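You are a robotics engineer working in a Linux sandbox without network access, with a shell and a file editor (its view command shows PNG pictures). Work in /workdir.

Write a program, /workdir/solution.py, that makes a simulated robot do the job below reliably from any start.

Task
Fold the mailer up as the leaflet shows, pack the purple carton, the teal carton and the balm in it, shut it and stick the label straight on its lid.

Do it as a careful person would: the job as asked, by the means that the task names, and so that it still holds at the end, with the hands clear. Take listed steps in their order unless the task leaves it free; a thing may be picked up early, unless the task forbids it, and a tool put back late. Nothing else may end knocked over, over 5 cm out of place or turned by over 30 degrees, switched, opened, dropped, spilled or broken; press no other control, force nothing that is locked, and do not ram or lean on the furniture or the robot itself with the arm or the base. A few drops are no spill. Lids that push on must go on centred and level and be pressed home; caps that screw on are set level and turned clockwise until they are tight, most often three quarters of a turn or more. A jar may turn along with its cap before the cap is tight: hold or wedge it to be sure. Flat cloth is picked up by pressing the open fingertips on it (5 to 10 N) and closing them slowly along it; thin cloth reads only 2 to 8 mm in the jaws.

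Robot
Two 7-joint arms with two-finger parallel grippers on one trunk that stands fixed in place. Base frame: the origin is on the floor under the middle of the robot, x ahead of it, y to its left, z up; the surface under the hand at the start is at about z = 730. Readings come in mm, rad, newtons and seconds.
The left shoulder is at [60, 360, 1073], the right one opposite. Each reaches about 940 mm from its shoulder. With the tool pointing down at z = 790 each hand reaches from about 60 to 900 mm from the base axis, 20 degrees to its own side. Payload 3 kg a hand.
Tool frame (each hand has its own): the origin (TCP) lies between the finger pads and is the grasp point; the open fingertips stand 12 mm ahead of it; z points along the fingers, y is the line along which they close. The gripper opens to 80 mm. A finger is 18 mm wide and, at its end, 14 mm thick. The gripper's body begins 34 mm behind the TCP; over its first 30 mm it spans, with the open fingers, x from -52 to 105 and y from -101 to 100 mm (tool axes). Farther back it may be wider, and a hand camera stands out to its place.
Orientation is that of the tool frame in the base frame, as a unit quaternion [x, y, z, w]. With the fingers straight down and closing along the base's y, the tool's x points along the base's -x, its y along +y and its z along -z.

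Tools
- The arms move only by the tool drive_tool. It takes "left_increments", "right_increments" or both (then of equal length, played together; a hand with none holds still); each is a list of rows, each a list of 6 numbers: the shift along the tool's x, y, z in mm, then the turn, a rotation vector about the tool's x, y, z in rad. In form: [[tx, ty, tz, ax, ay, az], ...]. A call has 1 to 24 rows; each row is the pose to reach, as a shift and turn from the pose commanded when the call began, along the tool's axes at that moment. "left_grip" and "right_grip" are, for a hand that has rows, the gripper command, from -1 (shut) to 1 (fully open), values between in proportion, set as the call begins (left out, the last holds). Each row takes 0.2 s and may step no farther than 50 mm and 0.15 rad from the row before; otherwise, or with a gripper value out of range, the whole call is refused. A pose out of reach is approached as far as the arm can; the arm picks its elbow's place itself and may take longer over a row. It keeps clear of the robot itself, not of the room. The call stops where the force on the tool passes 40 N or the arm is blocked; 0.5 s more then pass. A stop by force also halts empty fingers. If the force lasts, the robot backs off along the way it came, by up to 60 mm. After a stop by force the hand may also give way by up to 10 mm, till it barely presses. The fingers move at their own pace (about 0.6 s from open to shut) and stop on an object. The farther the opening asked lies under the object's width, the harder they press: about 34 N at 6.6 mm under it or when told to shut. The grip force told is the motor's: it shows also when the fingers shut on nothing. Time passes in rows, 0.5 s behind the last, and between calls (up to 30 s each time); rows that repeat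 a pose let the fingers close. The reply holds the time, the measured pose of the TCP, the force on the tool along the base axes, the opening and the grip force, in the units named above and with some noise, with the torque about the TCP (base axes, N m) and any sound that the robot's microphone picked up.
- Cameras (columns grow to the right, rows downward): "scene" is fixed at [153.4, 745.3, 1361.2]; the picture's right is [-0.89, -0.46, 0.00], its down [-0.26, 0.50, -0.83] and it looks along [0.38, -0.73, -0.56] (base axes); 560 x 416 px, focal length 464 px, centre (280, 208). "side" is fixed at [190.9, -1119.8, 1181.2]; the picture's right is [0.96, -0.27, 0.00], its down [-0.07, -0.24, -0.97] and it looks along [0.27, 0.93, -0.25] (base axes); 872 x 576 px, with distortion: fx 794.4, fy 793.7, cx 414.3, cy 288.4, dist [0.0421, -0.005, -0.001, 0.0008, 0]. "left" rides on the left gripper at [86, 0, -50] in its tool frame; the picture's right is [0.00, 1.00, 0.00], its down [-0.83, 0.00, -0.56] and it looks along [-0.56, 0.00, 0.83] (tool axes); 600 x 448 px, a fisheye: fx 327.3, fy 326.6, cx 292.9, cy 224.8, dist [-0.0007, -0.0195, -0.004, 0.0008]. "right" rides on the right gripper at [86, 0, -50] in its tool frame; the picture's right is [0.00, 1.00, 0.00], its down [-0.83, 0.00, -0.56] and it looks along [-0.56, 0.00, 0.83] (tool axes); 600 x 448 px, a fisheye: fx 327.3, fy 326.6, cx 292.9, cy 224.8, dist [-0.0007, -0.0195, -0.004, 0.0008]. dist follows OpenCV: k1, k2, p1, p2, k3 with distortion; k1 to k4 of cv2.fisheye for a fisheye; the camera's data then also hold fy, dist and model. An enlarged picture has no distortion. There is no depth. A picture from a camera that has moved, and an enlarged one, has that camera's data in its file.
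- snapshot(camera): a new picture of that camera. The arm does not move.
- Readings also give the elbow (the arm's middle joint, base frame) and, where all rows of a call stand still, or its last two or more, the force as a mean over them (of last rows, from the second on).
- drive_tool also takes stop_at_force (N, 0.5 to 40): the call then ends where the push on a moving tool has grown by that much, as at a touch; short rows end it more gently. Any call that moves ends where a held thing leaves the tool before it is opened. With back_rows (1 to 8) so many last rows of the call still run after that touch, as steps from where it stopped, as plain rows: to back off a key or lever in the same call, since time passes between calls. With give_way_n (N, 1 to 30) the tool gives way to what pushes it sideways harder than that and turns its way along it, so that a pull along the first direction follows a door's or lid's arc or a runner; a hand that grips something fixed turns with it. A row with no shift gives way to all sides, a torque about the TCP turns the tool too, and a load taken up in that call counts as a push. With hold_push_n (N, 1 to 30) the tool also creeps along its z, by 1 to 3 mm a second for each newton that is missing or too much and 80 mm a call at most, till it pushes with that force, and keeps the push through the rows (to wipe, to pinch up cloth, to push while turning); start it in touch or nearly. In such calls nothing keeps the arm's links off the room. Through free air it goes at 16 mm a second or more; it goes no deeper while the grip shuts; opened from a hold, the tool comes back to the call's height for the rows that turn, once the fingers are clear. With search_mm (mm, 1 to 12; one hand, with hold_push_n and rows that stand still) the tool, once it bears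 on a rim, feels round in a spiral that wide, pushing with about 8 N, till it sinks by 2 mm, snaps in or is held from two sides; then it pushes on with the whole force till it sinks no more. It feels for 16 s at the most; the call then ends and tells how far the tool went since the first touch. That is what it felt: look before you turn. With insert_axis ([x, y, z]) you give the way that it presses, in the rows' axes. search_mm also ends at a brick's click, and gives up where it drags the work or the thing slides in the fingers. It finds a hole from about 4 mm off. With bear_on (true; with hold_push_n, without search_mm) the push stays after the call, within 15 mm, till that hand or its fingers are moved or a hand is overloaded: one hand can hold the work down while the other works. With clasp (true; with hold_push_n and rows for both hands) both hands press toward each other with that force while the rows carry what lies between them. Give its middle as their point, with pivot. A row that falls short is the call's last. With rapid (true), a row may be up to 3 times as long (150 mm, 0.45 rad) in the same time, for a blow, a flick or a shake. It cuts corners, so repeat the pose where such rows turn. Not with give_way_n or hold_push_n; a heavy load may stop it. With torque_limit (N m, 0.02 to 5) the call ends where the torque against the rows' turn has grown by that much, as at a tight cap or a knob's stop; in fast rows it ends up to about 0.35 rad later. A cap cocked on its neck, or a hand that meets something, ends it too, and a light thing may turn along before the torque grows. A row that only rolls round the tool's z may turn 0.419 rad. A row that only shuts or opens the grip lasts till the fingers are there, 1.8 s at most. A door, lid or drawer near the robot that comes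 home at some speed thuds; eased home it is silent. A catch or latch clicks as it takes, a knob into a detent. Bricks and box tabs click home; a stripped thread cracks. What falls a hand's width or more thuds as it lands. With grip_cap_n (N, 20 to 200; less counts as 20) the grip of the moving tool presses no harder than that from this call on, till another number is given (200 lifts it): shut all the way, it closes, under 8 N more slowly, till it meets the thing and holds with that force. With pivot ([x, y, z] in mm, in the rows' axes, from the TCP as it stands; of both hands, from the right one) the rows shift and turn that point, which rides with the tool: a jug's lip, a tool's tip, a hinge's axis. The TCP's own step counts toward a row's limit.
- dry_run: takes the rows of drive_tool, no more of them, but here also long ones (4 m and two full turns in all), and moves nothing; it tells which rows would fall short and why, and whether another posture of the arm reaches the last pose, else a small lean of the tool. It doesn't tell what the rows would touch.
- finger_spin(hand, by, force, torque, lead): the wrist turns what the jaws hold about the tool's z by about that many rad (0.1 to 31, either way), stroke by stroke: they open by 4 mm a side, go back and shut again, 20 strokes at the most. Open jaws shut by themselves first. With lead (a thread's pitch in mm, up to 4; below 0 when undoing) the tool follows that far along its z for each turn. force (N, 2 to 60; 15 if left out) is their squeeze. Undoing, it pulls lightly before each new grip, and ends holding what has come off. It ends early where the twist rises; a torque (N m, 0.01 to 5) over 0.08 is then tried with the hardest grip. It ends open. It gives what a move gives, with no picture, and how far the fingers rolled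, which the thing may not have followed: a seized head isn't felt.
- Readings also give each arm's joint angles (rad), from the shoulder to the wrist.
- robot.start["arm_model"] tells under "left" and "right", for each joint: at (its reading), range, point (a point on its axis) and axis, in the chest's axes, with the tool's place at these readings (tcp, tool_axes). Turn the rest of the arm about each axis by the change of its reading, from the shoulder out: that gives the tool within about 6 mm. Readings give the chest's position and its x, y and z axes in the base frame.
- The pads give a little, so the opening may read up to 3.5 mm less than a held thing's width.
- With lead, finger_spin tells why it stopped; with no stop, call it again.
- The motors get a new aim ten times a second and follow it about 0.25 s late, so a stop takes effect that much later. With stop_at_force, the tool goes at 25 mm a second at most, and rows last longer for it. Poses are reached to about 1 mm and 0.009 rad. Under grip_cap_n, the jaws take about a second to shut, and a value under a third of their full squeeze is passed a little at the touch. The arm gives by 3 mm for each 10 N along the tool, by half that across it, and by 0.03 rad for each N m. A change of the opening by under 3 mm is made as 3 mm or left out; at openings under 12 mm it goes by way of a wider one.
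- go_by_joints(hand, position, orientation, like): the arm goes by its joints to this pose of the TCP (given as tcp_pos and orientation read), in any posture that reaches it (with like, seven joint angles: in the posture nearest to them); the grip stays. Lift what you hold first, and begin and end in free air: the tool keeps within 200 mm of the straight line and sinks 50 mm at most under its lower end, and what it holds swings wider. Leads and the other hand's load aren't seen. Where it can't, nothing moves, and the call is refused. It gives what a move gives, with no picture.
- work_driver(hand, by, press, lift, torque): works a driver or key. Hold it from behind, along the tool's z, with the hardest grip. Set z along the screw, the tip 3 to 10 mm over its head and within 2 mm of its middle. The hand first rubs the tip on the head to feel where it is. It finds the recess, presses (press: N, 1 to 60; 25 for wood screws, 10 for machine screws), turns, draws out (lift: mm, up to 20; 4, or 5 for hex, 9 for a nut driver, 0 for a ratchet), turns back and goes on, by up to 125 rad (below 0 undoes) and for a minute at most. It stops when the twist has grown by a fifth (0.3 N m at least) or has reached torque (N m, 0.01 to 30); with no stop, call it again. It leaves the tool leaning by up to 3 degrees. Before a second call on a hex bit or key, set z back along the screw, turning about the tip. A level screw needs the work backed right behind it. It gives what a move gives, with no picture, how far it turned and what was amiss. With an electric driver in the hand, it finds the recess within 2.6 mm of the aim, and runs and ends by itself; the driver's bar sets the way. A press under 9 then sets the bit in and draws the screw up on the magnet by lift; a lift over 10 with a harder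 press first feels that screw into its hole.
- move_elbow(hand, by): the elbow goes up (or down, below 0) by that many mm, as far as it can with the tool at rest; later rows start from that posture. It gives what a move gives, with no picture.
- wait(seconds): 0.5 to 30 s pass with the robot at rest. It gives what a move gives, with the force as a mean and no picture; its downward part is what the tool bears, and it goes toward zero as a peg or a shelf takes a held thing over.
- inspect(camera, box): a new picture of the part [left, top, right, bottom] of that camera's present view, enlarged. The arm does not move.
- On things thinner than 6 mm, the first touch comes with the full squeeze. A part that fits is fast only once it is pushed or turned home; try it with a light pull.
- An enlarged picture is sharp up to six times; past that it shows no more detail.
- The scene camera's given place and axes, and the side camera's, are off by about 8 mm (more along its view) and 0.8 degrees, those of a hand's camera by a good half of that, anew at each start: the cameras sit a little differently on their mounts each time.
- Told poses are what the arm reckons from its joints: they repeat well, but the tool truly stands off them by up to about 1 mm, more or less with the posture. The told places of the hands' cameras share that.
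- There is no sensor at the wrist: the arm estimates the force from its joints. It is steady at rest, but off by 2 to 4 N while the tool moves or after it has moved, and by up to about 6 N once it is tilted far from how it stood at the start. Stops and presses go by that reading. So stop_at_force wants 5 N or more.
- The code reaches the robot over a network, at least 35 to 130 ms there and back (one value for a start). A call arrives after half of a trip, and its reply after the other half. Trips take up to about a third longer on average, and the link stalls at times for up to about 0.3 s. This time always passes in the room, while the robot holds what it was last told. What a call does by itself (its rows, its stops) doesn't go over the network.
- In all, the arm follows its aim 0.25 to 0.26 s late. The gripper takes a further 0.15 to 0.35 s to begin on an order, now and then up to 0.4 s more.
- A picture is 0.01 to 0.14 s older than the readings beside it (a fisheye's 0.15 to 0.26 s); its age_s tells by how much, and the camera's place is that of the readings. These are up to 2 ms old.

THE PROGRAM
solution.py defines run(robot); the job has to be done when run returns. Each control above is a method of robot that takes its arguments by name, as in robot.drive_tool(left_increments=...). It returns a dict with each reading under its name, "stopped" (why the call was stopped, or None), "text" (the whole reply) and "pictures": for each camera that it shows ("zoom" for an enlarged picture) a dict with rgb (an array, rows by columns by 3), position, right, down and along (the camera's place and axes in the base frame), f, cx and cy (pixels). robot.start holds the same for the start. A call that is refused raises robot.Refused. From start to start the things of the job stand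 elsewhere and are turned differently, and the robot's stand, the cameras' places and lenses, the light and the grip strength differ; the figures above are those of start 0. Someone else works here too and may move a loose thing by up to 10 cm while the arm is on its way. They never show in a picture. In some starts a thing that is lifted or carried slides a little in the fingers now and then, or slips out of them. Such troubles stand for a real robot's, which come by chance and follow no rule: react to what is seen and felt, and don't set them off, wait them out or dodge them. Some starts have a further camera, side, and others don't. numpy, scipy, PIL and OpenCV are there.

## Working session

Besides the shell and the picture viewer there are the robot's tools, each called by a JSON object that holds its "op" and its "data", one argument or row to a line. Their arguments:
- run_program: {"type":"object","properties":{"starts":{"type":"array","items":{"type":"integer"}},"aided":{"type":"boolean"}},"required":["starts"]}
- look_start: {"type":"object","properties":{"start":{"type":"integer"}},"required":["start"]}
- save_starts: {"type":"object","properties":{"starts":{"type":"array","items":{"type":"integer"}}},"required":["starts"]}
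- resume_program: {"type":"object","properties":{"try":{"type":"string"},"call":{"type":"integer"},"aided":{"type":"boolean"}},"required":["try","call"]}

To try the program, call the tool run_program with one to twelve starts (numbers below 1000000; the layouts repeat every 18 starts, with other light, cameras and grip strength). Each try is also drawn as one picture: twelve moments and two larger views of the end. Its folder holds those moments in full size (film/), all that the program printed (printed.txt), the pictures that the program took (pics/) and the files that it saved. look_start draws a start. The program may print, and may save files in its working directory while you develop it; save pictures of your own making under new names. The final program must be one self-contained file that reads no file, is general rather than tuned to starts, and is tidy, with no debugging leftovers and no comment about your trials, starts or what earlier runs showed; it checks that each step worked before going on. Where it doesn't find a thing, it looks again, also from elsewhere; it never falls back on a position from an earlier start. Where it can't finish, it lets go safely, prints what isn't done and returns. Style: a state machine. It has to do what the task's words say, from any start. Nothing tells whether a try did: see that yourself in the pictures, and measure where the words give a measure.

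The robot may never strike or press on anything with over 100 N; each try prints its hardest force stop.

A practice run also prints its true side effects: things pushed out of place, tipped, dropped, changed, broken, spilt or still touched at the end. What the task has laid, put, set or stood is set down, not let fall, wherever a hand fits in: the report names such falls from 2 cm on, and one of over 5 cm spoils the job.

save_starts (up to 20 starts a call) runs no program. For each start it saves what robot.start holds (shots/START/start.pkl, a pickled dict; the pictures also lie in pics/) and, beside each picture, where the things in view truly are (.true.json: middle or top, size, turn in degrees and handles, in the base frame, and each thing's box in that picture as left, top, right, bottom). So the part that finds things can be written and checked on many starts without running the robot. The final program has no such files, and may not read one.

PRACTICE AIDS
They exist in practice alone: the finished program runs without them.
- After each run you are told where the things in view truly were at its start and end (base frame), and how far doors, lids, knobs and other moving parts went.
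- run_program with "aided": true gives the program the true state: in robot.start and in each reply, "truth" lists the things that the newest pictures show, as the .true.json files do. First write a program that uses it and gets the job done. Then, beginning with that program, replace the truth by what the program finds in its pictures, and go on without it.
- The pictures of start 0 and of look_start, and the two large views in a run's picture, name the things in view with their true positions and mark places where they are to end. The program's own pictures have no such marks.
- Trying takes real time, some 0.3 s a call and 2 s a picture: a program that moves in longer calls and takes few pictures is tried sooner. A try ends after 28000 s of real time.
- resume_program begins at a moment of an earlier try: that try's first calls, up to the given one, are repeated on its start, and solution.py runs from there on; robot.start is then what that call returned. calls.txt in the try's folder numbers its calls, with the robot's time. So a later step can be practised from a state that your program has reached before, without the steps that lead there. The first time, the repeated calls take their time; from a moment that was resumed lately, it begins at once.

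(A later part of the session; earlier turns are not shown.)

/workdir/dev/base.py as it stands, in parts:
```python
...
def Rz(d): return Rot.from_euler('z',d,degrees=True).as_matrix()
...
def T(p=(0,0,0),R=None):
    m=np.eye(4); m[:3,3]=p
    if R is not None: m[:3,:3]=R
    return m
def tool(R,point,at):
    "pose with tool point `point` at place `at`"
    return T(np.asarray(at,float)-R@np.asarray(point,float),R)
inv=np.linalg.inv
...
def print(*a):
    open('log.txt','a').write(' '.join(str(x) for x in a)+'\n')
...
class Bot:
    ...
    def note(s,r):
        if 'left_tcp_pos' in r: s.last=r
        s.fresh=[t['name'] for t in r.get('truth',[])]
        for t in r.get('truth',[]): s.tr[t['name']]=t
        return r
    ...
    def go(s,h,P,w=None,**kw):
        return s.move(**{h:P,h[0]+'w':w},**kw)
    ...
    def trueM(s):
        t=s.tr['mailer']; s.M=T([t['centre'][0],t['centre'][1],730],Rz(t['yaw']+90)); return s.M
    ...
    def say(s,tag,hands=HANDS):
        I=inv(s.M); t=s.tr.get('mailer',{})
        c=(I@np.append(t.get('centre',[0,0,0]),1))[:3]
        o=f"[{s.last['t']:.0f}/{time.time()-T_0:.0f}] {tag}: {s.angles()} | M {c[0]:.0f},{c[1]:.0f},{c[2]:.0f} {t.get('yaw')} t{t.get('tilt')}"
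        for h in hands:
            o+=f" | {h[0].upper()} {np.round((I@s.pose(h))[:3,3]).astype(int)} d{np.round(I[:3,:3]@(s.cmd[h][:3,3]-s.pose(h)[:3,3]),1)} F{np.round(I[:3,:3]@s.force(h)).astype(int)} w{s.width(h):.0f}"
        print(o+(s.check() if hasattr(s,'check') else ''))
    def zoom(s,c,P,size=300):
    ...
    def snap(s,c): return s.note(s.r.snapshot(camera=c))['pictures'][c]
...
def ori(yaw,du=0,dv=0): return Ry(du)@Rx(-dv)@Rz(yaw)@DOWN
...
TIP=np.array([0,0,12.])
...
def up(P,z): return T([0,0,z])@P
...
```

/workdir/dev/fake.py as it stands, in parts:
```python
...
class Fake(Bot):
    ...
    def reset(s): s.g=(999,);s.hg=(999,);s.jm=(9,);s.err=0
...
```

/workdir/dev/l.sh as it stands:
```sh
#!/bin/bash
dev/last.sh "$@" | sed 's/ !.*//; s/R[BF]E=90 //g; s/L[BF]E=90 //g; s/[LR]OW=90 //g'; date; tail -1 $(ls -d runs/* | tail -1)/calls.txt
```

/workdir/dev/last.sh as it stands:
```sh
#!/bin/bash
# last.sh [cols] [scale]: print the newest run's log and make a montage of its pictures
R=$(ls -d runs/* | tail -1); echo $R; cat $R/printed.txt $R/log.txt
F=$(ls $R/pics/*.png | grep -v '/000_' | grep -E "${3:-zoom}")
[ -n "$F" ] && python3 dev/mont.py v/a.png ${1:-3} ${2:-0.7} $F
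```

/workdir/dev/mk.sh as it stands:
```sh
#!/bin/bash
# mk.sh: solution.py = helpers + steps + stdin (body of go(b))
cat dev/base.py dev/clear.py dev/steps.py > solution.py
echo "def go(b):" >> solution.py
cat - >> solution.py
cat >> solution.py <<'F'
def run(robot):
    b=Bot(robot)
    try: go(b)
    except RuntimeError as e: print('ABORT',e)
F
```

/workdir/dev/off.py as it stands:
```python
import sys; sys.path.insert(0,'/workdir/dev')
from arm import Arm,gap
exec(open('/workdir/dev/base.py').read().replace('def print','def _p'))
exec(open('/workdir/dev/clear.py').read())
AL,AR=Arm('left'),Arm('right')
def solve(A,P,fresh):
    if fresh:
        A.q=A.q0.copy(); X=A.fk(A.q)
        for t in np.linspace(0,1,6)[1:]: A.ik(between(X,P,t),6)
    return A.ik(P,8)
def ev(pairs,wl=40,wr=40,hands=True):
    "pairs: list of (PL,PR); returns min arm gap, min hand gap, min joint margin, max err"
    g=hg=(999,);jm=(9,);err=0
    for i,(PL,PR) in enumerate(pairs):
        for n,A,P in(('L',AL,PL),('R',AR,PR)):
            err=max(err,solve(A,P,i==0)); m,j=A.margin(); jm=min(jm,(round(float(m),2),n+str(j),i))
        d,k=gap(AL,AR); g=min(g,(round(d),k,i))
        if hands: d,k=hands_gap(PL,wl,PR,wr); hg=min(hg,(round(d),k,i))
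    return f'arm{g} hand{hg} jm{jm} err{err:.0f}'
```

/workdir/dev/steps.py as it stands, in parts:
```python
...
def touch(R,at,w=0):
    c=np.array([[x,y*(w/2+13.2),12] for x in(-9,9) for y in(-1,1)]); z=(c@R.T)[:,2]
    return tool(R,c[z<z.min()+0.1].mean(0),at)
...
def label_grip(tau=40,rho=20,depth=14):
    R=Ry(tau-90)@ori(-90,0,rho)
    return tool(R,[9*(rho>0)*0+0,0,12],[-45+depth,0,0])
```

```bash
cd /workdir && dev/l.sh 3 0.7 'zoom|left' | sed 's/: BW.*| M/: M/'
```

```text
runs/071_start0
[1.822, 0.724, -0.625, 1.915, -0.621, 0.707, 0.503] [42.0, 97.0, 1264.9]
[532/15] at: M 0,0,1 -90.0 t0 | L [ -76 -355   83] d[-0.9 -1.4 0.7] F[-1  1  3] w40 | R [ 110 -680  319] d[0.5 0.3 0.8] F[-1  0  0] w80
[534/19] shut: FW=89 L=91 RIW=94 RLW=95 RWT=85 | M 0,0,1 -90.0 t0 | L [ -74 -355   89] d[-3.3 -1.5 -5.3] F[ 1  3 16] w4 | R [ 110 -680  319] d[0.6 0.2 0.7] F[-1  0 -1] w80
{'name': 'label', 'centre': [412.0, -186.0, 813.0], 'size': [60.0, 90.0, 0.0], 'yaw': -76.0, 'tilt': 0, 'foot_top_z': [805.0, 822.0]}
[536/22] up 8: FW=89 L=91 RIW=94 RLW=95 RWT=85 | M 0,0,1 -90.0 t0 | L [ -76 -355   92] d[-1.7 -1.3 -1.0] F[-2  1  5] w0 | R [ 111 -680  319] d[0.4 0.3 0.9] F[-1  0  0] w80
{'name': 'label', 'centre': [402.0, -189.0, 826.0], 'size': [60.0, 90.0, 0.0], 'yaw': -76.0, 'tilt': 45, 'foot_top_z': [805.0, 847.0]}
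[537/24] up 20: FW=89 L=91 RIW=94 RLW=95 RWT=85 | M 0,0,1 -90.0 t0 | L [ -77 -356  102] d[-0.7 -1.0 1.3] F[-2  2  2] w0 | R [ 111 -680  319] d[0.4 0.4 0.9] F[-1  0  0] w80
{'name': 'label', 'centre': [409.0, -187.0, 820.0], 'size': [60.0, 90.0, 0.0], 'yaw': -76.0, 'tilt': 17, 'foot_top_z': [805.0, 836.0]}
[538/27] up 40: FW=89 L=91 RIW=94 RLW=95 RWT=85 | M 0,0,1 -90.0 t0 | L [ -77 -356  123] d[-0.4 -0.9 0.7] F[-2  1  2] w0 | R [ 111 -680  319] d[0.4 0.4 0.9] F[-1  0  0] w80
{'name': 'label', 'centre': [405.0, -188.0, 831.0], 'size': [60.0, 90.0, 0.0], 'yaw': -76.0, 'tilt': 34, 'foot_top_z': [805.0, 856.0]}
[540/30] up 70: FW=89 L=91 RIW=94 RLW=95 RWT=85 | M 0,0,1 -90.0 t0 | L [ -77 -355  152] d[-0.7 -1.3 1.1] F[-2  1  2] w0 | R [ 111 -680  319] d[0.4 0.4 0.9] F[-1  0  0] w80
{'name': 'label', 'centre': [398.0, -189.0, 852.0], 'size': [60.0, 90.0, 0.0], 'yaw': -76.0, 'tilt': 50, 'foot_top_z': [818.0, 886.0]}
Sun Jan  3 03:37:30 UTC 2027
345 540.6 s snapshot
```

View /workdir/v/a.png

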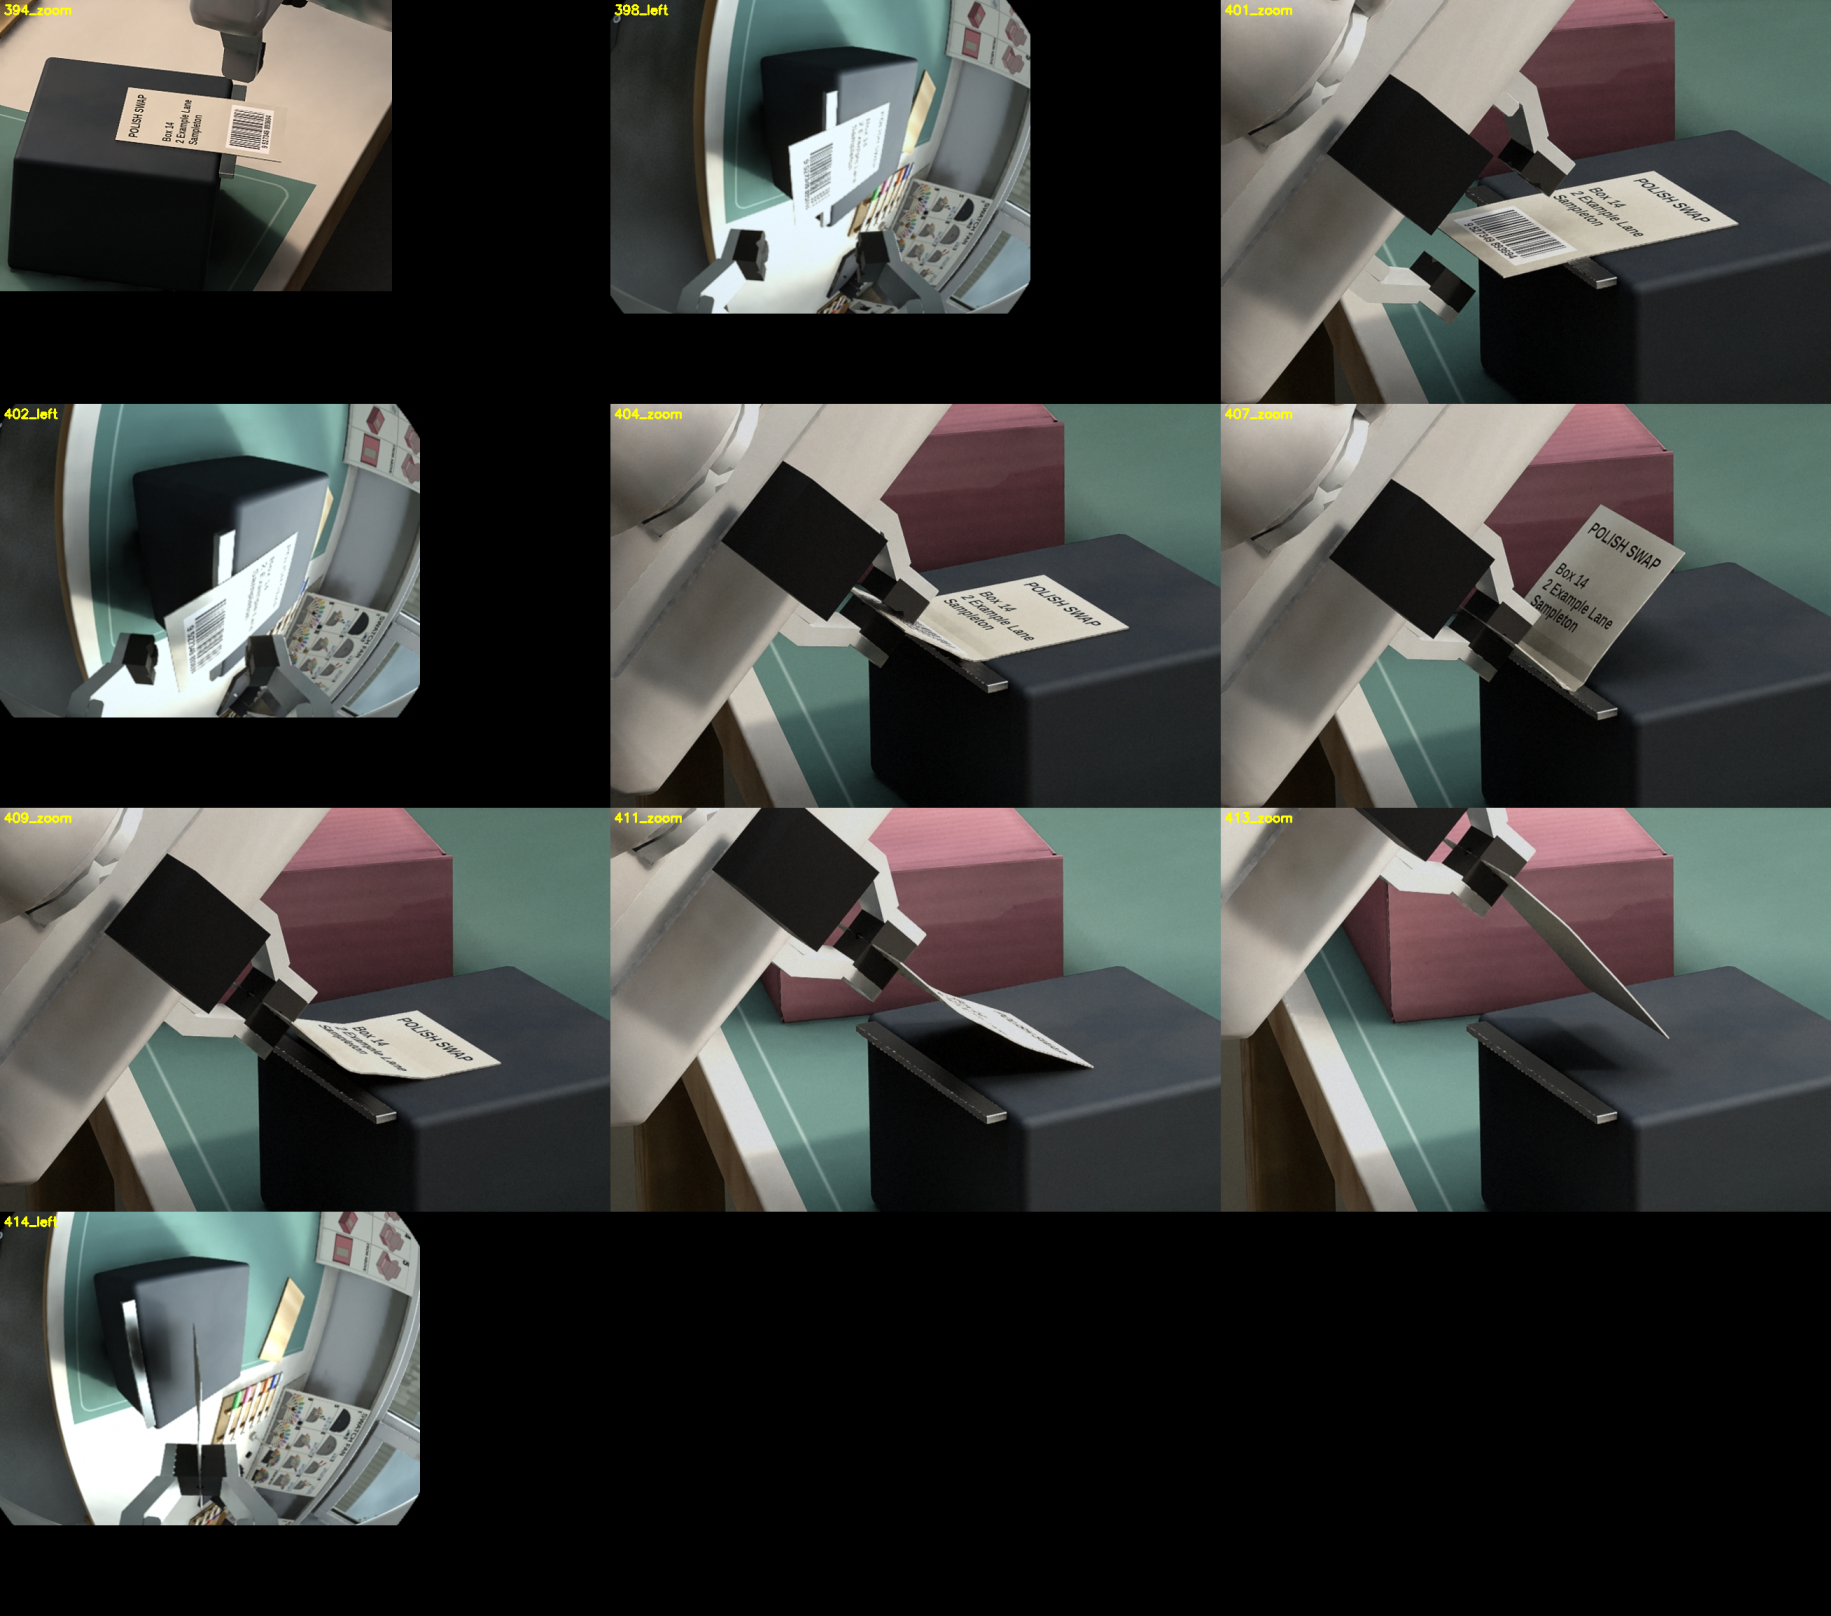

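```bash
cd /workdir && dev/mk.sh <<'E'
    b.snap('side'); M=b.trueM(); R=ori(-90,-45)
    Z=lambda s=200:(b.zoom('side',[0,-20,85],s),print(b.tr['label']))
    P=lambda D,h:M@tool(R,TIP,[44-D,-20,63.5+h])
    b.go('left',[up(b.cmd['left'],40),P(49,120),P(49,70)]); b.say('over'); Z(); print(b.last['left_joint angles'])
    b.go('left',[P(49,58),P(53,53)],step=5); b.say('touch'); Z()
    b.go('left',[P(61,44),P(67,33),P(71,22)],step=5); b.say('lay'); Z()
    b.go('left',[P(73,12)],step=4); b.say('laid'); Z()
    b.go('left',[P(73,12)@T([0,0,0]),M@T([0,0,0])@inv(M)@P(73-3,15),P(73-5.5,17.5)],16); b.say('open'); Z()
    b.go('left',[P(73+20,17.5)],step=3); b.say('back'); Z()
    b.go('left',[P(73+50,50)],step=10); b.say('away'); Z()
E
```

```text
(no output)
```

{"op": "resume_program", "data": {
  "try": "071_start0",
  "call": 345,
  "aided": true
}}

```text
start 0: the program ran to its end; ended at 555 s after 16 calls; force stops 0; side effects: none; picture: runs/072_start0/film.png
truly, at the start (base frame, mm): mailer middle [529.0, 147.0, 731.0], turned -106.0 degrees; purple carton middle [774.0, -134.0, 749.0], turned -12.0 degrees; mailer inside top [533.0, 146.0, 733.0], turned -106.0 degrees; teal carton middle [760.0, -189.0, 749.0], turned -15.0 degrees; balm middle [746.0, -244.0, 747.0], turned -18.0 degrees; label middle [410.0, -187.0, 805.0], turned -76.0 degrees; label feeder middle [447.0, -178.0, 767.0], turned -76.0 degrees; swatch stick middle [624.0, -368.0, 748.0], turned 89.0 degrees; swatch stick middle [658.0, -368.0, 748.0], turned 90.0 degrees; mailer front wall middle [440.0, 173.0, 731.0], turned to 0.0 degrees (shut 90.0, open 0.0); swatch stick middle [691.0, -368.0, 748.0], turned 91.0 degrees; mailer back wall middle [618.0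, 121.0, 731.0], turned to -0.0 degrees (shut 90.0, open 0.0); mailer left outer wall middle [565.0, 272.0, 731.0], turned to 0.0 degrees (shut 90.0, open 0.0); mailer right outer wall middle [492.0, 23.0, 731.0], turned to 0.0 degrees (shut 90.0, open 0.0); mailer left front ear middle [475.0, 291.0, 731.0], turned to -0.0 degrees (shut 90.0, open 0.0); mailer right front ear middle [406.0, 56.0, 731.0], turned to -0.0 degrees (shut 90.0, open 0.0)
truly, at the end (base frame, mm): mailer middle [377.0, 153.0, 731.0], turned -115.0 degrees; mailer inside top [381.0, 151.0, 733.0], turned -115.0 degrees; label middle [385.0, 125.0, 825.0], turned -116.0 degrees; mailer lid middle [378.0, 153.0, 792.0], turned to 90.9 degrees (shut 90.0, open 0.0); mailer right wall top middle [336.0, 67.0, 795.0], turned to 84.8 degrees (shut 90.0, open 0.0); mailer front wall middle [321.0, 179.0, 763.0], turned to 89.3 degrees (shut 90.0, open 0.0); mailer right lid wing middle [341.0, 76.0, 769.0], turned to 95.3 degrees (shut 90.0, open 0.0); mailer back wall middle [432.0, 127.0, 763.0], turned to 91.0 degrees (shut 90.0, open 0.0); mailer right inner wall middle [338.0, 70.0, 764.0], turned to 94.5 degrees (shut 90.0, open 0.0); mailer right outer wall middle [335.0, 64.0, 763.0], turned to 89.6 degrees (shut 90.0, open 0.0); mailer left wall top middle [418.0, 239.0, 795.0], turned to 81.0 degrees (shut 90.0, open 0.0); mailer left lid wing middle [415.0, 231.0, 769.0], turned to 89.7 degrees (shut 90.0, open 0.0); mailer left inner wall middle [416.0, 235.0, 765.0], turned to 98.3 degrees (shut 90.0, open 0.0); mailer left outer wall middle [420.0, 242.0, 763.0], turned to 89.6 degrees (shut 90.0, open 0.0); mailer left front ear middle [387.0, 254.0, 762.0], turned to 89.5 degrees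 (shut 90.0, open 0.0); fan stand middle [675.0, -585.0, 762.0], turned -90.0 degrees
truly, parts that move: mailer front wall turns from 90 (shut) to 0 (open) degrees: 0 at the start, 0 to 89.4 on the way, 89.3 at the end; mailer back wall turns from 90 (shut) to 0 (open) degrees: -0 at the start, -0 to 91.1 on the way, 91 at the end; mailer left outer wall turns from 90 (shut) to 0 (open) degrees: 0 at the start, 0 to 89.6 on the way, 89.6 at the end; mailer right outer wall turns from 90 (shut) to 0 (open) degrees: 0 at the start, 0 to 89.6 on the way, 89.6 at the end; mailer left front ear turns from 90 (shut) to 0 (open) degrees: -0 at the start, -0 to 89.5 on the way, 89.5 at the end; mailer right front ear turns from 90 (shut) to 0 (open) degrees: -0 at the start, -0 to -0 on the way, -0 at the end; mailer right wall top turns from 90 (shut) to 0 (open) degrees: 84.8 at the start, 84.8 to 84.8 on the way, 84.8 at the end; mailer right inner wall turns from 90 (shut) to 0 (open) degrees: 94.5 at the start, 94.5 to 94.5 on the way, 94.5 at the end
```

```bash
cd /workdir && dev/l.sh 4 0.55 'zoom' | sed 's/: .*| M/: M/; s/| R.*//'
```

```text
runs/072_start0
[544/23] over: M 0,0,1 -90.0 t0 | L [-13 -20 142] d[-0.5 -0.1 -0.3] F[-3  2  2] w0 
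{'name': 'label', 'centre': [462.0, 138.0, 842.0], 'size': [60.0, 90.0, 0.0], 'yaw': -90.0, 'tilt': 51, 'foot_top_z': [808.0, 876.0]}
[1.913, 0.244, -1.328, 2.611, -2.241, 0.279, 1.286]
[546/28] touch: M 0,0,1 -90.0 t0 | L [-18 -20 126] d[0.0 0.5 -0.8] F[-2  0  2] w0 
{'name': 'label', 'centre': [460.0, 139.0, 827.0], 'size': [60.0, 90.0, 0.0], 'yaw': -90.0, 'tilt': 46, 'foot_top_z': [795.0, 859.0]}
[548/34] lay: M 0,0,1 -90.0 t0 | L [-35 -20  95] d[-0.2 0.2 -1.2] F[-3  2  3] w0 
{'name': 'label', 'centre': [451.0, 139.0, 812.0], 'size': [60.0, 90.0, 0.0], 'yaw': -90.0, 'tilt': 19, 'foot_top_z': [795.0, 828.0]}
[549/38] laid: M 0,1,1 -90.0 t0 | L [-37 -20  85] d[-0.2 0.1 -0.7] F[-2  0  2] w0 
{'name': 'label', 'centre': [449.0, 139.0, 807.0], 'size': [60.0, 90.0, 0.0], 'yaw': -90.0, 'tilt': 1, 'foot_top_z': [795.0, 818.0]}
[551/42] open: M 0,0,1 -90.0 t0 | L [-31 -21  90] d[-0.7 0.6 -0.4] F[-3  1  2] w16 
{'name': 'label', 'centre': [450.0, 138.0, 806.0], 'size': [60.0, 90.0, 0.0], 'yaw': -90.0, 'tilt': 0, 'foot_top_z': [795.0, 818.0]}
[553/47] back: M -19,-4,1 -95.0 t0 | L [-57 -21  90] d[-0.2 0.6 -0.5] F[-2  0  2] w16 
{'name': 'label', 'centre': [427.0, 135.0, 807.0], 'size': [60.0, 90.0, 0.0], 'yaw': -95.0, 'tilt': 17, 'foot_top_z': [795.0, 818.0]}
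[555/52] away: M -72,-7,1 -115.0 t0 | L [-87 -20 123] d[-0.5 0.5 -1.0] F[-4  1  2] w16 
{'name': 'label', 'centre': [385.0, 125.0, 825.0], 'size': [60.0, 90.0, 0.0], 'yaw': -116.0, 'tilt': 71, 'foot_top_z': [795.0, 855.0]}
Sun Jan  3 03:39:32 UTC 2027
361 555.1 s inspect
```

View /workdir/v/a.png

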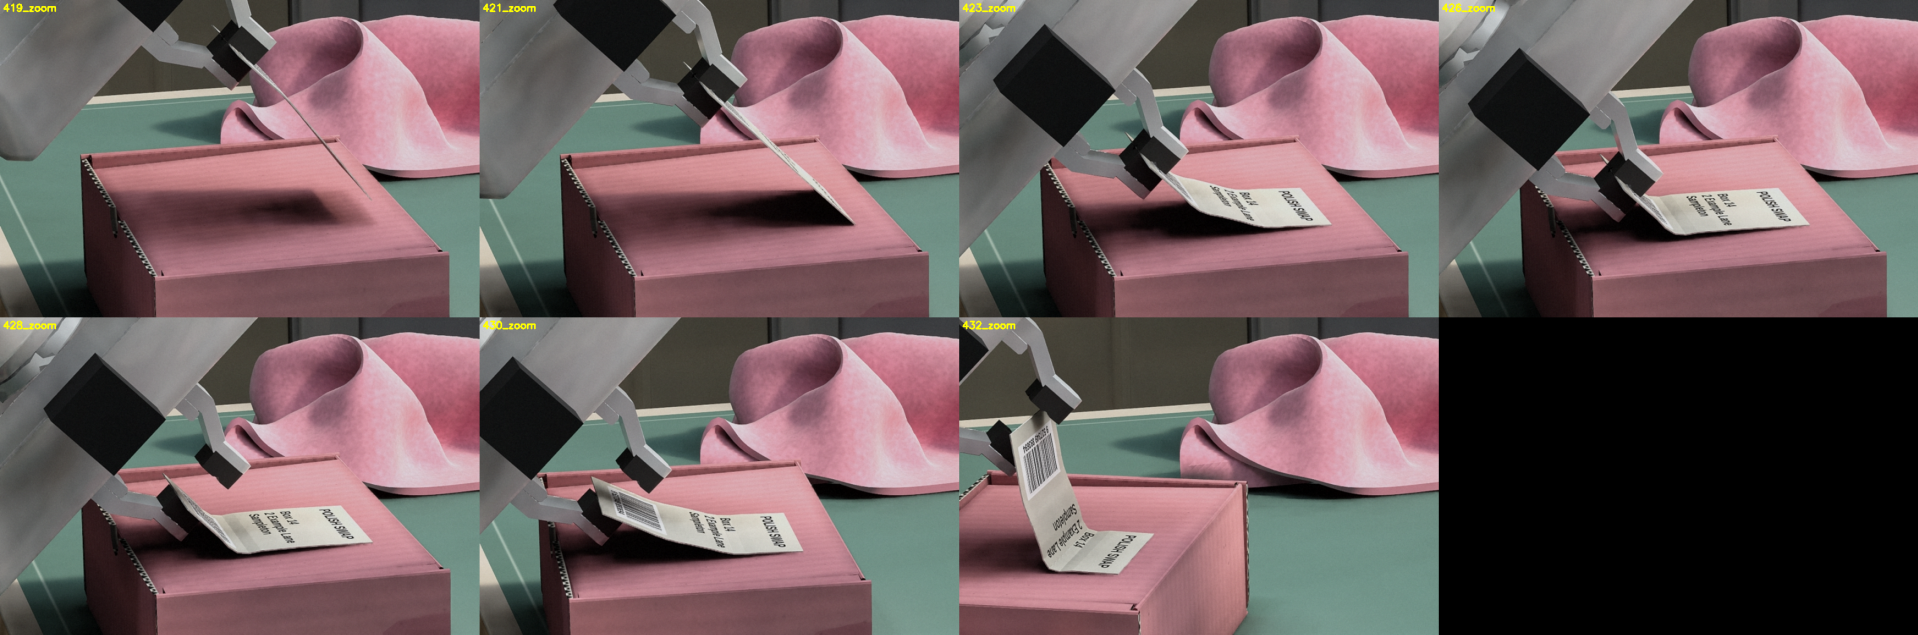

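```bash
cd /workdir && sed -n 346,361p runs/072_start0/calls.txt | tr '\n' ';'; cat > /tmp/t.py <<'E'
exec(open('/workdir/dev/fake.py').read())
R=ori(-90,-45)
for c in ((450,160),(450,220),(480,60)):
  for yaw,du,dv,u in ((180,35,-15,8),(180,40,-20,8),(150,35,-20,8),(120,30,-25,8),(150,42,-20,4)):
    b=Fake(T([*c,730]),False); M=b.M; P=lambda D,h:M@tool(R,TIP,[44-D,-20,63.5+h])
    b.go('right',T([560,-520,1050],ori(0))); b.go('left',T([450,100,1000],ori(-70))); b.go('left',T([450,0,950],Rz(40))@label_grip(45,0)); b.go('left',P(73,12),0)
    H=M@touch(ori(yaw,du,dv),[u,-20,64]); b.reset()
    b.go('right',[M@T([120,-330,240],ori(80)),T([60,-120,90])@H,T([20,-20,30])@H,H],0); b.say(f'{c} {yaw,du,dv,u}')
E
python3 /tmp/t.py
```

```text
346 540.6 s snapshot;347 543.7 s drive_tool;348 543.8 s snapshot;349 543.9 s inspect;350 545.5 s drive_tool;351 545.5 s inspect;352 547.9 s drive_tool;353 548.0 s inspect;354 549.1 s drive_tool;355 549.2 s inspect;356 550.8 s drive_tool;357 550.9 s inspect;358 553.3 s drive_tool;359 553.3 s inspect;360 555.1 s drive_tool;361 555.1 s inspect;   !! (450, 160) (180, 35, -15, 8) arm (32, (8, 7)) hand (3, 'body/box') jm (0.74, 'r4') err0
      (450, 160) (180, 40, -20, 8) arm (43, (8, 7)) hand (10, 'body/box') jm (0.74, 'r4') err0
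   !! (450, 160) (150, 35, -20, 8) arm (33, (8, 7)) hand (1, 'body/box') jm (0.74, 'r4') err0
   !! (450, 160) (120, 30, -25, 8) arm (24, (8, 7)) hand (-3, 'body/body') jm (0.74, 'r4') err0
   !! (450, 160) (150, 42, -20, 4) arm (41, (8, 7)) hand (5, 'body/box') jm (0.74, 'r4') err0
   !! (450, 220) (180, 35, -15, 8) arm (32, (8, 7)) hand (3, 'body/box') jm (0.74, 'r4') err0
      (450, 220) (180, 40, -20, 8) arm (43, (8, 7)) hand (10, 'body/box') jm (0.73, 'r2') err0
   !! (450, 220) (150, 35, -20, 8) arm (33, (8, 7)) hand (1, 'body/box') jm (0.74, 'r4') err0
   !! (450, 220) (120, 30, -25, 8) arm (24, (8, 7)) hand (-3, 'body/body') jm (0.74, 'r4') err0
   !! (450, 220) (150, 42, -20, 4) arm (41, (8, 7)) hand (5, 'body/box') jm (0.74, 'r4') err0
   !! (480, 60) (180, 35, -15, 8) arm (32, (8, 7)) hand (3, 'body/box') jm (0.79, 'r4') err0
      (480, 60) (180, 40, -20, 8) arm (43, (8, 7)) hand (10, 'body/box') jm (0.79, 'r4') err0
   !! (480, 60) (150, 35, -20, 8) arm (33, (8, 7)) hand (1, 'body/box') jm (0.79, 'r4') err0
   !! (480, 60) (120, 30, -25, 8) arm (24, (8, 7)) hand (-3, 'body/body') jm (0.79, 'r4') err0
   !! (480, 60) (150, 42, -20, 4) arm (41, (8, 7)) hand (5, 'body/box') jm (0.79, 'r4') err0
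```

```bash
cd /workdir && dev/mk.sh <<'E'
    b.snap('side'); M=b.trueM(); R=ori(-90,-45)
    Z=lambda s=220:(b.zoom('side',[0,-20,85],s),print(b.tr['label']))
    P=lambda D,h:M@tool(R,TIP,[44-D,-20,63.5+h])
    H=M@touch(ori(180,38,-15),[24,-20,64])
    b.go('right',[M@T([120,-330,240],ori(80)),T([60,-120,90])@H,T([20,-20,30])@H,up(H,6)],0); b.say('over')
    b.go('right',up(H,-4),step=3); b.say('pin'); Z()
    b.go('left',[P(73,12),P(73-3,15),P(73-5.5,17.5)],16); b.say('open')
    for D in (72,76,80,86,100):
        b.go('left',[P(D,17.5)],step=3); b.say(f'back {D}'); Z()
    b.go('left',[P(73+50,50),P(150,150)],step=20); b.say('away'); Z()
    b.go('left',T([450,420,1050],ori(-45)))
    b.go('right',up(H,40))
    for u in (36,18,0,-18,-36):
        Q=M@tool(ori(180),TIP,[u,-20,64]); b.go('right',[up(Q,25),up(Q,4)],18); b.go('right',up(Q,-4),step=4); b.say(f'press {u}'); b.go('right',up(Q,25))
    b.go('right',up(Q,150)); Z(); b.snap('right')
E
```

```text
(no output)
```

{"op": "resume_program", "data": {
  "try": "072_start0",
  "call": 355,
  "aided": true
}}

```text
start 0: the program ran to its end; ended at 569 s after 20 calls; force stops 0; side effects: swap label is still touched; swap box lid is still touched; picture: runs/073_start0/film.png
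truly, at the start (base frame, mm): mailer middle [529.0, 147.0, 731.0], turned -106.0 degrees; purple carton middle [774.0, -134.0, 749.0], turned -12.0 degrees; mailer inside top [533.0, 146.0, 733.0], turned -106.0 degrees; teal carton middle [760.0, -189.0, 749.0], turned -15.0 degrees; balm middle [746.0, -244.0, 747.0], turned -18.0 degrees; label middle [410.0, -187.0, 805.0], turned -76.0 degrees; label feeder middle [447.0, -178.0, 767.0], turned -76.0 degrees; swatch stick middle [624.0, -368.0, 748.0], turned 89.0 degrees; swatch stick middle [658.0, -368.0, 748.0], turned 90.0 degrees; mailer front wall middle [440.0, 173.0, 731.0], turned to 0.0 degrees (shut 90.0, open 0.0); swatch stick middle [691.0, -368.0, 748.0], turned 91.0 degrees; mailer back wall middle [618.0, 121.0, 731.0], turned to -0.0 degrees (shut 90.0, open 0.0); mailer left outer wall middle [565.0, 272.0, 731.0], turned to 0.0 degrees (shut 90.0, open 0.0); mailer right outer wall middle [492.0, 23.0, 731.0], turned to 0.0 degrees (shut 90.0, open 0.0); mailer left front ear middle [475.0, 291.0, 731.0], turned to -0.0 degrees (shut 90.0, open 0.0); mailer right front ear middle [406.0, 56.0, 731.0], turned to -0.0 degrees (shut 90.0, open 0.0)
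truly, at the end (base frame, mm): mailer middle [449.0, 161.0, 731.0], turned -90.0 degrees; label middle [445.0, 139.0, 795.0], turned -90.0 degrees; mailer lid middle [449.0, 161.0, 792.0], turned to 91.5 degrees (shut 90.0, open 0.0); mailer back wall middle [510.0, 161.0, 763.0], turned to 90.7 degrees (shut 90.0, open 0.0); mailer right lid wing middle [449.0, 76.0, 769.0], turned to 95.3 degrees (shut 90.0, open 0.0); mailer right wall top middle [449.0, 66.0, 795.0], turned to 84.8 degrees (shut 90.0, open 0.0); mailer right inner wall middle [449.0, 70.0, 764.0], turned to 94.5 degrees (shut 90.0, open 0.0); mailer right back ear middle [482.0, 66.0, 761.0], turned to 89.6 degrees (shut 90.0, open 0.0); mailer tuck flap middle [390.0, 161.0, 762.0], turned to 88.1 degrees (shut 90.0, open 0.0); mailer front wall middle [387.0, 161.0, 763.0], turned to 89.4 degrees (shut 90.0, open 0.0); mailer right outer wall middle [449.0, 62.0, 763.0], turned to 89.6 degrees (shut 90.0, open 0.0); mailer left wall top middle [449.0, 256.0, 795.0], turned to 81.0 degrees (shut 90.0, open 0.0); mailer left inner wall middle [449.0, 252.0, 765.0], turned to 98.3 degrees (shut 90.0, open 0.0); mailer left outer wall middle [449.0, 259.0, 763.0], turned to 89.6 degrees (shut 90.0, open 0.0); mailer left front ear middle [414.0, 256.0, 762.0], turned to 89.5 degrees (shut 90.0, open 0.0); label feeder middle [447.0, -178.0, 767.0], turned -76.0 degrees
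truly, parts that move: mailer front wall turns from 90 (shut) to 0 (open) degrees: 0 at the start, 0 to 89.4 on the way, 89.4 at the end; mailer back wall turns from 90 (shut) to 0 (open) degrees: -0 at the start, -0 to 91 on the way, 90.7 at the end; mailer left outer wall turns from 90 (shut) to 0 (open) degrees: 0 at the start, 0 to 89.6 on the way, 89.6 at the end; mailer right outer wall turns from 90 (shut) to 0 (open) degrees: 0 at the start, 0 to 89.6 on the way, 89.6 at the end; mailer left front ear turns from 90 (shut) to 0 (open) degrees: -0 at the start, -0 to 89.5 on the way, 89.5 at the end; mailer right front ear turns from 90 (shut) to 0 (open) degrees: -0 at the start, -0 to -0 on the way, -0 at the end; mailer right wall top turns from 90 (shut) to 0 (open) degrees: 84.8 at the start, 84.8 to 84.8 on the way, 84.8 at the end; mailer right inner wall turns from 90 (shut) to 0 (open) degrees: 94.5 at the start, 94.5 to 94.5 on the way, 94.5 at the end
```

```bash
cd /workdir && dev/l.sh 4 0.55 'zoom|right' | sed 's/: .*| M/: M/'
```

```text
runs/073_start0
[556/33] over: M 0,-1,1 -90.0 t0 | L [-37 -21  85] d[0.2 0.1 -0.1] F[-3  1  3] w0 | R [ 26 -11  86] d[-0.2 0.2 1.4] F[-2  0  1] w0
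[557/36] pin: M 0,0,2 -90.0 t0 | L [-36 -21  84] d[-0.3 -0.5 0.6] F[-2  2 -2] w0 | R [ 27 -10  81] d[-0.7 -0.4 -3.5] F[-5 -4 11] w0
{'name': 'label', 'centre': [449.0, 139.0, 806.0], 'size': [60.0, 90.0, 0.0], 'yaw': -90.0, 'tilt': 3, 'foot_top_z': [794.0, 817.0]}
[559/41] open: M 1,0,1 -90.0 t0 | L [-32 -21  90] d[-0.2 0.8 -0.0] F[-3  0  2] w16 | R [ 27 -10  81] d[-1.0 -0.4 -3.5] F[-5 -3 11] w0
[560/43] back 72: M 1,0,1 -90.0 t0 | L [-37 -21  90] d[0.2 0.6 -0.3] F[-2  0  1] w16 | R [ 27 -10  81] d[-1.0 -0.4 -3.5] F[-4 -3 11] w0
{'name': 'label', 'centre': [448.0, 139.0, 804.0], 'size': [60.0, 90.0, 0.0], 'yaw': -90.0, 'tilt': 3, 'foot_top_z': [794.0, 814.0]}
[561/46] back 76: M 1,0,1 -90.0 t0 | L [-40 -20  90] d[-0.6 0.1 -0.5] F[-3  1  2] w16 | R [ 27 -10  81] d[-1.0 -0.4 -3.5] F[-4 -2 12] w0
{'name': 'label', 'centre': [447.0, 139.0, 803.0], 'size': [60.0, 90.0, 0.0], 'yaw': -90.0, 'tilt': 3, 'foot_top_z': [794.0, 812.0]}
[562/49] back 80: M 1,0,1 -90.0 t0 | L [-44 -20  90] d[-0.3 0.2 -0.6] F[-3  1  2] w16 | R [ 27 -10  81] d[-1.0 -0.4 -3.5] F[-3 -2 12] w0
{'name': 'label', 'centre': [447.0, 139.0, 802.0], 'size': [60.0, 90.0, 0.0], 'yaw': -90.0, 'tilt': 3, 'foot_top_z': [794.0, 810.0]}
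[563/52] back 86: M 1,0,1 -90.0 t0 | L [-50 -20  89] d[-0.4 0.5 0.2] F[-2  1  1] w16 | R [ 27 -10  81] d[-1.0 -0.4 -3.5] F[-4 -2 11] w0
{'name': 'label', 'centre': [445.0, 139.0, 795.0], 'size': [60.0, 90.0, 0.0], 'yaw': -90.0, 'tilt': 3, 'foot_top_z': [794.0, 796.0]}
[565/55] back 100: M 1,0,1 -90.0 t0 | L [-64 -20  89] d[-0.7 0.1 0.5] F[-2  1  3] w16 | R [ 27 -10  81] d[-1.0 -0.4 -3.5] F[-4 -2 12] w0
{'name': 'label', 'centre': [445.0, 139.0, 795.0], 'size': [60.0, 90.0, 0.0], 'yaw': -90.0, 'tilt': 3, 'foot_top_z': [794.0, 796.0]}
[568/61] away: M 1,0,1 -90.0 t0 | L [-114  -20  221] d[-0.6 -0.5 0.8] F[-2  2  2] w16 | R [ 27 -10  81] d[-1.0 -0.4 -3.5] F[-4 -3 12] w0
{'name': 'label', 'centre': [445.0, 139.0, 795.0], 'size': [60.0, 90.0, 0.0], 'yaw': -90.0, 'tilt': 3, 'foot_top_z': [794.0, 796.0]}
  TEXT left hand out of reach, approached as far as the arm can: row 2 (row 2: the arm would meet the robot's body; short by 40.0 mm and 0.14 rad)
ABORT reach
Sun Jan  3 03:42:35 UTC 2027
375 569.1 s drive_tool
```

View /workdir/v/a.png

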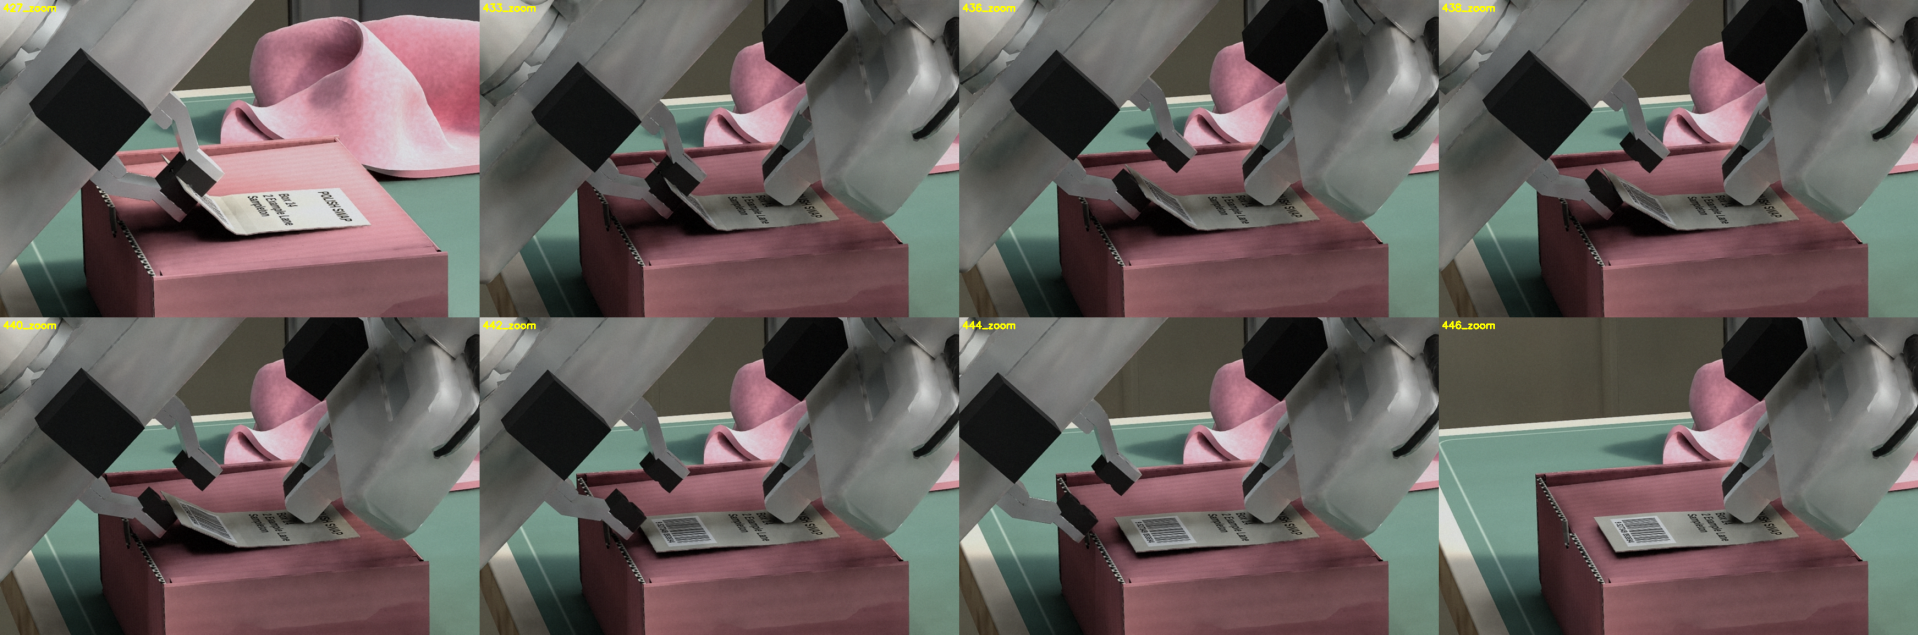

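```bash
cd /workdir && dev/mk.sh <<'E'
    b.snap('side'); M=b.trueM(); print(b.last['left_joint angles'],b.last['left_elbow'])
    Z=lambda s=200:(b.zoom('side',[0,-20,65],s),print(b.tr['label']))
    P=T([450,420,1050],ori(-45))
    b.note(b.r.go_by_joints(hand='left',position=list(P[:3,3]),orientation=list(Rot.from_matrix(P[:3,:3]).as_quat()),like=[0,0,0,2.2,0,1,0])); b.cmd['left']=P; print(b.last['text'][:600])
    b.go('right',up(b.cmd['right'],40)); Z()
    for u in (32,14,-4,-22,-40):
        Q=M@tool(ori(180),TIP,[u,-20,63.5]); b.go('right',[up(Q,20),up(Q,4)],18); b.go('right',up(Q,-4),step=4); b.say(f'press {u}'); b.go('right',up(Q,20))
    b.go('right',up(Q,130)); Z(); b.snap('right')
    b.go('right',T([700,200,950],ori(0,-30))); b.snap('right')
E
```

```text
(no output)
```

{"op": "resume_program", "data": {
  "try": "073_start0",
  "call": 374,
  "aided": true
}}

```text
start 0: the program ran to its end; ended at 594 s after 26 calls; force stops 1, the hardest at 40 N; side effects: none; picture: runs/074_start0/film.png
truly, at the start (base frame, mm): mailer middle [529.0, 147.0, 731.0], turned -106.0 degrees; purple carton middle [774.0, -134.0, 749.0], turned -12.0 degrees; mailer inside top [533.0, 146.0, 733.0], turned -106.0 degrees; teal carton middle [760.0, -189.0, 749.0], turned -15.0 degrees; balm middle [746.0, -244.0, 747.0], turned -18.0 degrees; label middle [410.0, -187.0, 805.0], turned -76.0 degrees; label feeder middle [447.0, -178.0, 767.0], turned -76.0 degrees; swatch stick middle [624.0, -368.0, 748.0], turned 89.0 degrees; swatch stick middle [658.0, -368.0, 748.0], turned 90.0 degrees; mailer front wall middle [440.0, 173.0, 731.0], turned to 0.0 degrees (shut 90.0, open 0.0); swatch stick middle [691.0, -368.0, 748.0],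 turned 91.0 degrees; mailer back wall middle [618.0, 121.0, 731.0], turned to -0.0 degrees (shut 90.0, open 0.0); mailer left outer wall middle [565.0, 272.0, 731.0], turned to 0.0 degrees (shut 90.0, open 0.0); mailer right outer wall middle [492.0, 23.0, 731.0], turned to 0.0 degrees (shut 90.0, open 0.0); mailer left front ear middle [475.0, 291.0, 731.0], turned to -0.0 degrees (shut 90.0, open 0.0); mailer right front ear middle [406.0, 56.0, 731.0], turned to -0.0 degrees (shut 90.0, open 0.0)
truly, at the end (base frame, mm): mailer middle [449.0, 161.0, 731.0], turned -90.0 degrees; label middle [445.0, 139.0, 794.0], turned -90.0 degrees; leaflet middle [927.0, 187.0, 863.0], turned -83.0 degrees; mailer back wall middle [510.0, 161.0, 763.0], turned to 90.7 degrees (shut 90.0, open 0.0); mailer lid middle [450.0, 161.0, 792.0], turned to 91.5 degrees (shut 90.0, open 0.0); mailer left wall top middle [449.0, 256.0, 795.0], turned to 81.0 degrees (shut 90.0, open 0.0); mailer left lid wing middle [450.0, 248.0, 769.0], turned to 89.7 degrees (shut 90.0, open 0.0); mailer left inner wall middle [449.0, 252.0, 765.0], turned to 98.3 degrees (shut 90.0, open 0.0); mailer left outer wall middle [449.0, 259.0, 763.0], turned to 89.6 degrees (shut 90.0, open 0.0); mailer right wall top middle [449.0, 66.0, 795.0], turned to 84.8 degrees (shut 90.0, open 0.0); mailer right lid wing middle [449.0, 76.0, 769.0], turned to 95.3 degrees (shut 90.0, open 0.0); mailer left front ear middle [415.0, 256.0, 762.0], turned to 89.5 degrees (shut 90.0, open 0.0); mailer right inner wall middle [449.0, 69.0, 764.0], turned to 94.5 degrees (shut 90.0, open 0.0); mailer right outer wall middle [449.0, 62.0, 763.0], turned to 89.6 degrees (shut 90.0, open 0.0); pink towel middle [608.0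, 485.0, 753.0], its own corners [[664.0, 573.0, 733.0], [552.0, 499.0, 732.0], [489.0, 439.0, 733.0], [775.0, 494.0, 733.0]], 30% lying open; mailer tuck flap middle [390.0, 161.0, 762.0], turned to 88.1 degrees (shut 90.0, open 0.0)
truly, parts that move: mailer front wall turns from 90 (shut) to 0 (open) degrees: 0 at the start, 0 to 89.4 on the way, 89.4 at the end; mailer back wall turns from 90 (shut) to 0 (open) degrees: -0 at the start, -0 to 91 on the way, 90.7 at the end; mailer left outer wall turns from 90 (shut) to 0 (open) degrees: 0 at the start, 0 to 89.6 on the way, 89.6 at the end; mailer right outer wall turns from 90 (shut) to 0 (open) degrees: 0 at the start, 0 to 89.6 on the way, 89.6 at the end; mailer left front ear turns from 90 (shut) to 0 (open) degrees: -0 at the start, -0 to 89.5 on the way, 89.5 at the end; mailer right front ear turns from 90 (shut) to 0 (open) degrees: -0 at the start, -0 to 89.5 on the way, 89.5 at the end; mailer lid turns from 90 (shut) to 0 (open) degrees: 91.2 at the start, 91.2 to 91.5 on the way, 91.5 at the end; mailer tuck flap turns from 90 (shut) to 0 (open) degrees: 88.4 at the start, 88.1 to 88.4 on the way, 88.1 at the end
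```

```bash
cd /workdir && dev/l.sh 3 0.7 'zoom|right' | sed 's/: .*| M/: M/'; ls v/
```

```text
runs/074_start0
[1.271, -0.581, -0.538, 3.005, -1.663, 0.764, 0.541] [66.0, 481.9, 1376.2]
t: 570.4
left_tcp_pos: [449.5, 420.6, 1050.2]
left_orientation: [0.382, 0.924, 0.001, 0.001]
left_ft_force: [0.7, -0.1, 0.1]
left_wrist_torque: [0.03, -0.12, 0.04]
left_gripper_width: 16.4
left_gripper_force: 0.1
left_joint angles: [0.487, -0.543, -0.607, 2.573, -0.346, 1.052, -0.658]
left_elbow: [-11.0, 451.2, 1379.2]
right_tcp_pos: [475.1, 151.0, 811.2]
right_orientation: [0.938, -0.044, -0.322, -0.122]
right_ft_force: [-4.5, -1.8, 12.0]
right_wrist_torque: [-0.08, 0.29, 0.05]
right_gripper_width: 0.0
right_gripper_force: 26.7
right_joint angles: [0.848, 0.88, -0.159, 1.447, 0.785, 1.292, -2
{'name': 'label', 'centre': [445.0, 139.0, 794.0], 'size': [60.0, 90.0, 0.0], 'yaw': -90.0, 'tilt': 2, 'foot_top_z': [792.0, 796.0]}
  TEXT stopped in row 7 (right hand): the force on the tool passed its limit at 40 N (the readings are from after the stop); the commanded pose is now the measured one
[575/45] press 32: M 0,0,1 -90.0 t0 | L [  1 259 320] d[0.2 0.2 -0.1] F[0 2 1] w16 | R [ 32 -19  78] d[0.0 -0.9 -6.6] F[-4 -2 15] w18
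[578/48] press 14: M 0,0,1 -90.0 t0 | L [  1 259 320] d[0.2 0.1 0.0] F[1 2 0] w16 | R [ 14 -19  78] d[0.1 -1.2 -6.0] F[-1 -1 12] w18
[581/51] press -4: M 0,0,1 -90.0 t0 | L [  1 259 320] d[0.2 0.2 -0.1] F[1 1 1] w16 | R [ -5 -19  77] d[0.8 -0.8 -5.2] F[-4 -2 11] w18
[584/54] press -22: M 0,0,1 -90.0 t0 | L [  1 259 320] d[0.1 0.2 -0.1] F[-1  1  1] w16 | R [-22 -20  76] d[0.2 -0.4 -4.4] F[-4 -3 12] w18
[586/57] press -40: M 0,0,1 -90.0 t0 | L [  1 259 320] d[0.1 0.2 0.0] F[0 0 0] w16 | R [-40 -20  75] d[0.2 0.0 -3.9] F[-4 -2  9] w18
{'name': 'label', 'centre': [445.0, 139.0, 794.0], 'size': [60.0, 90.0, 0.0], 'yaw': -90.0, 'tilt': 2, 'foot_top_z': [792.0, 796.0]}
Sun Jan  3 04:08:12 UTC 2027
400 593.8 s snapshot
a.png
b.png
c.png
tops.png
```

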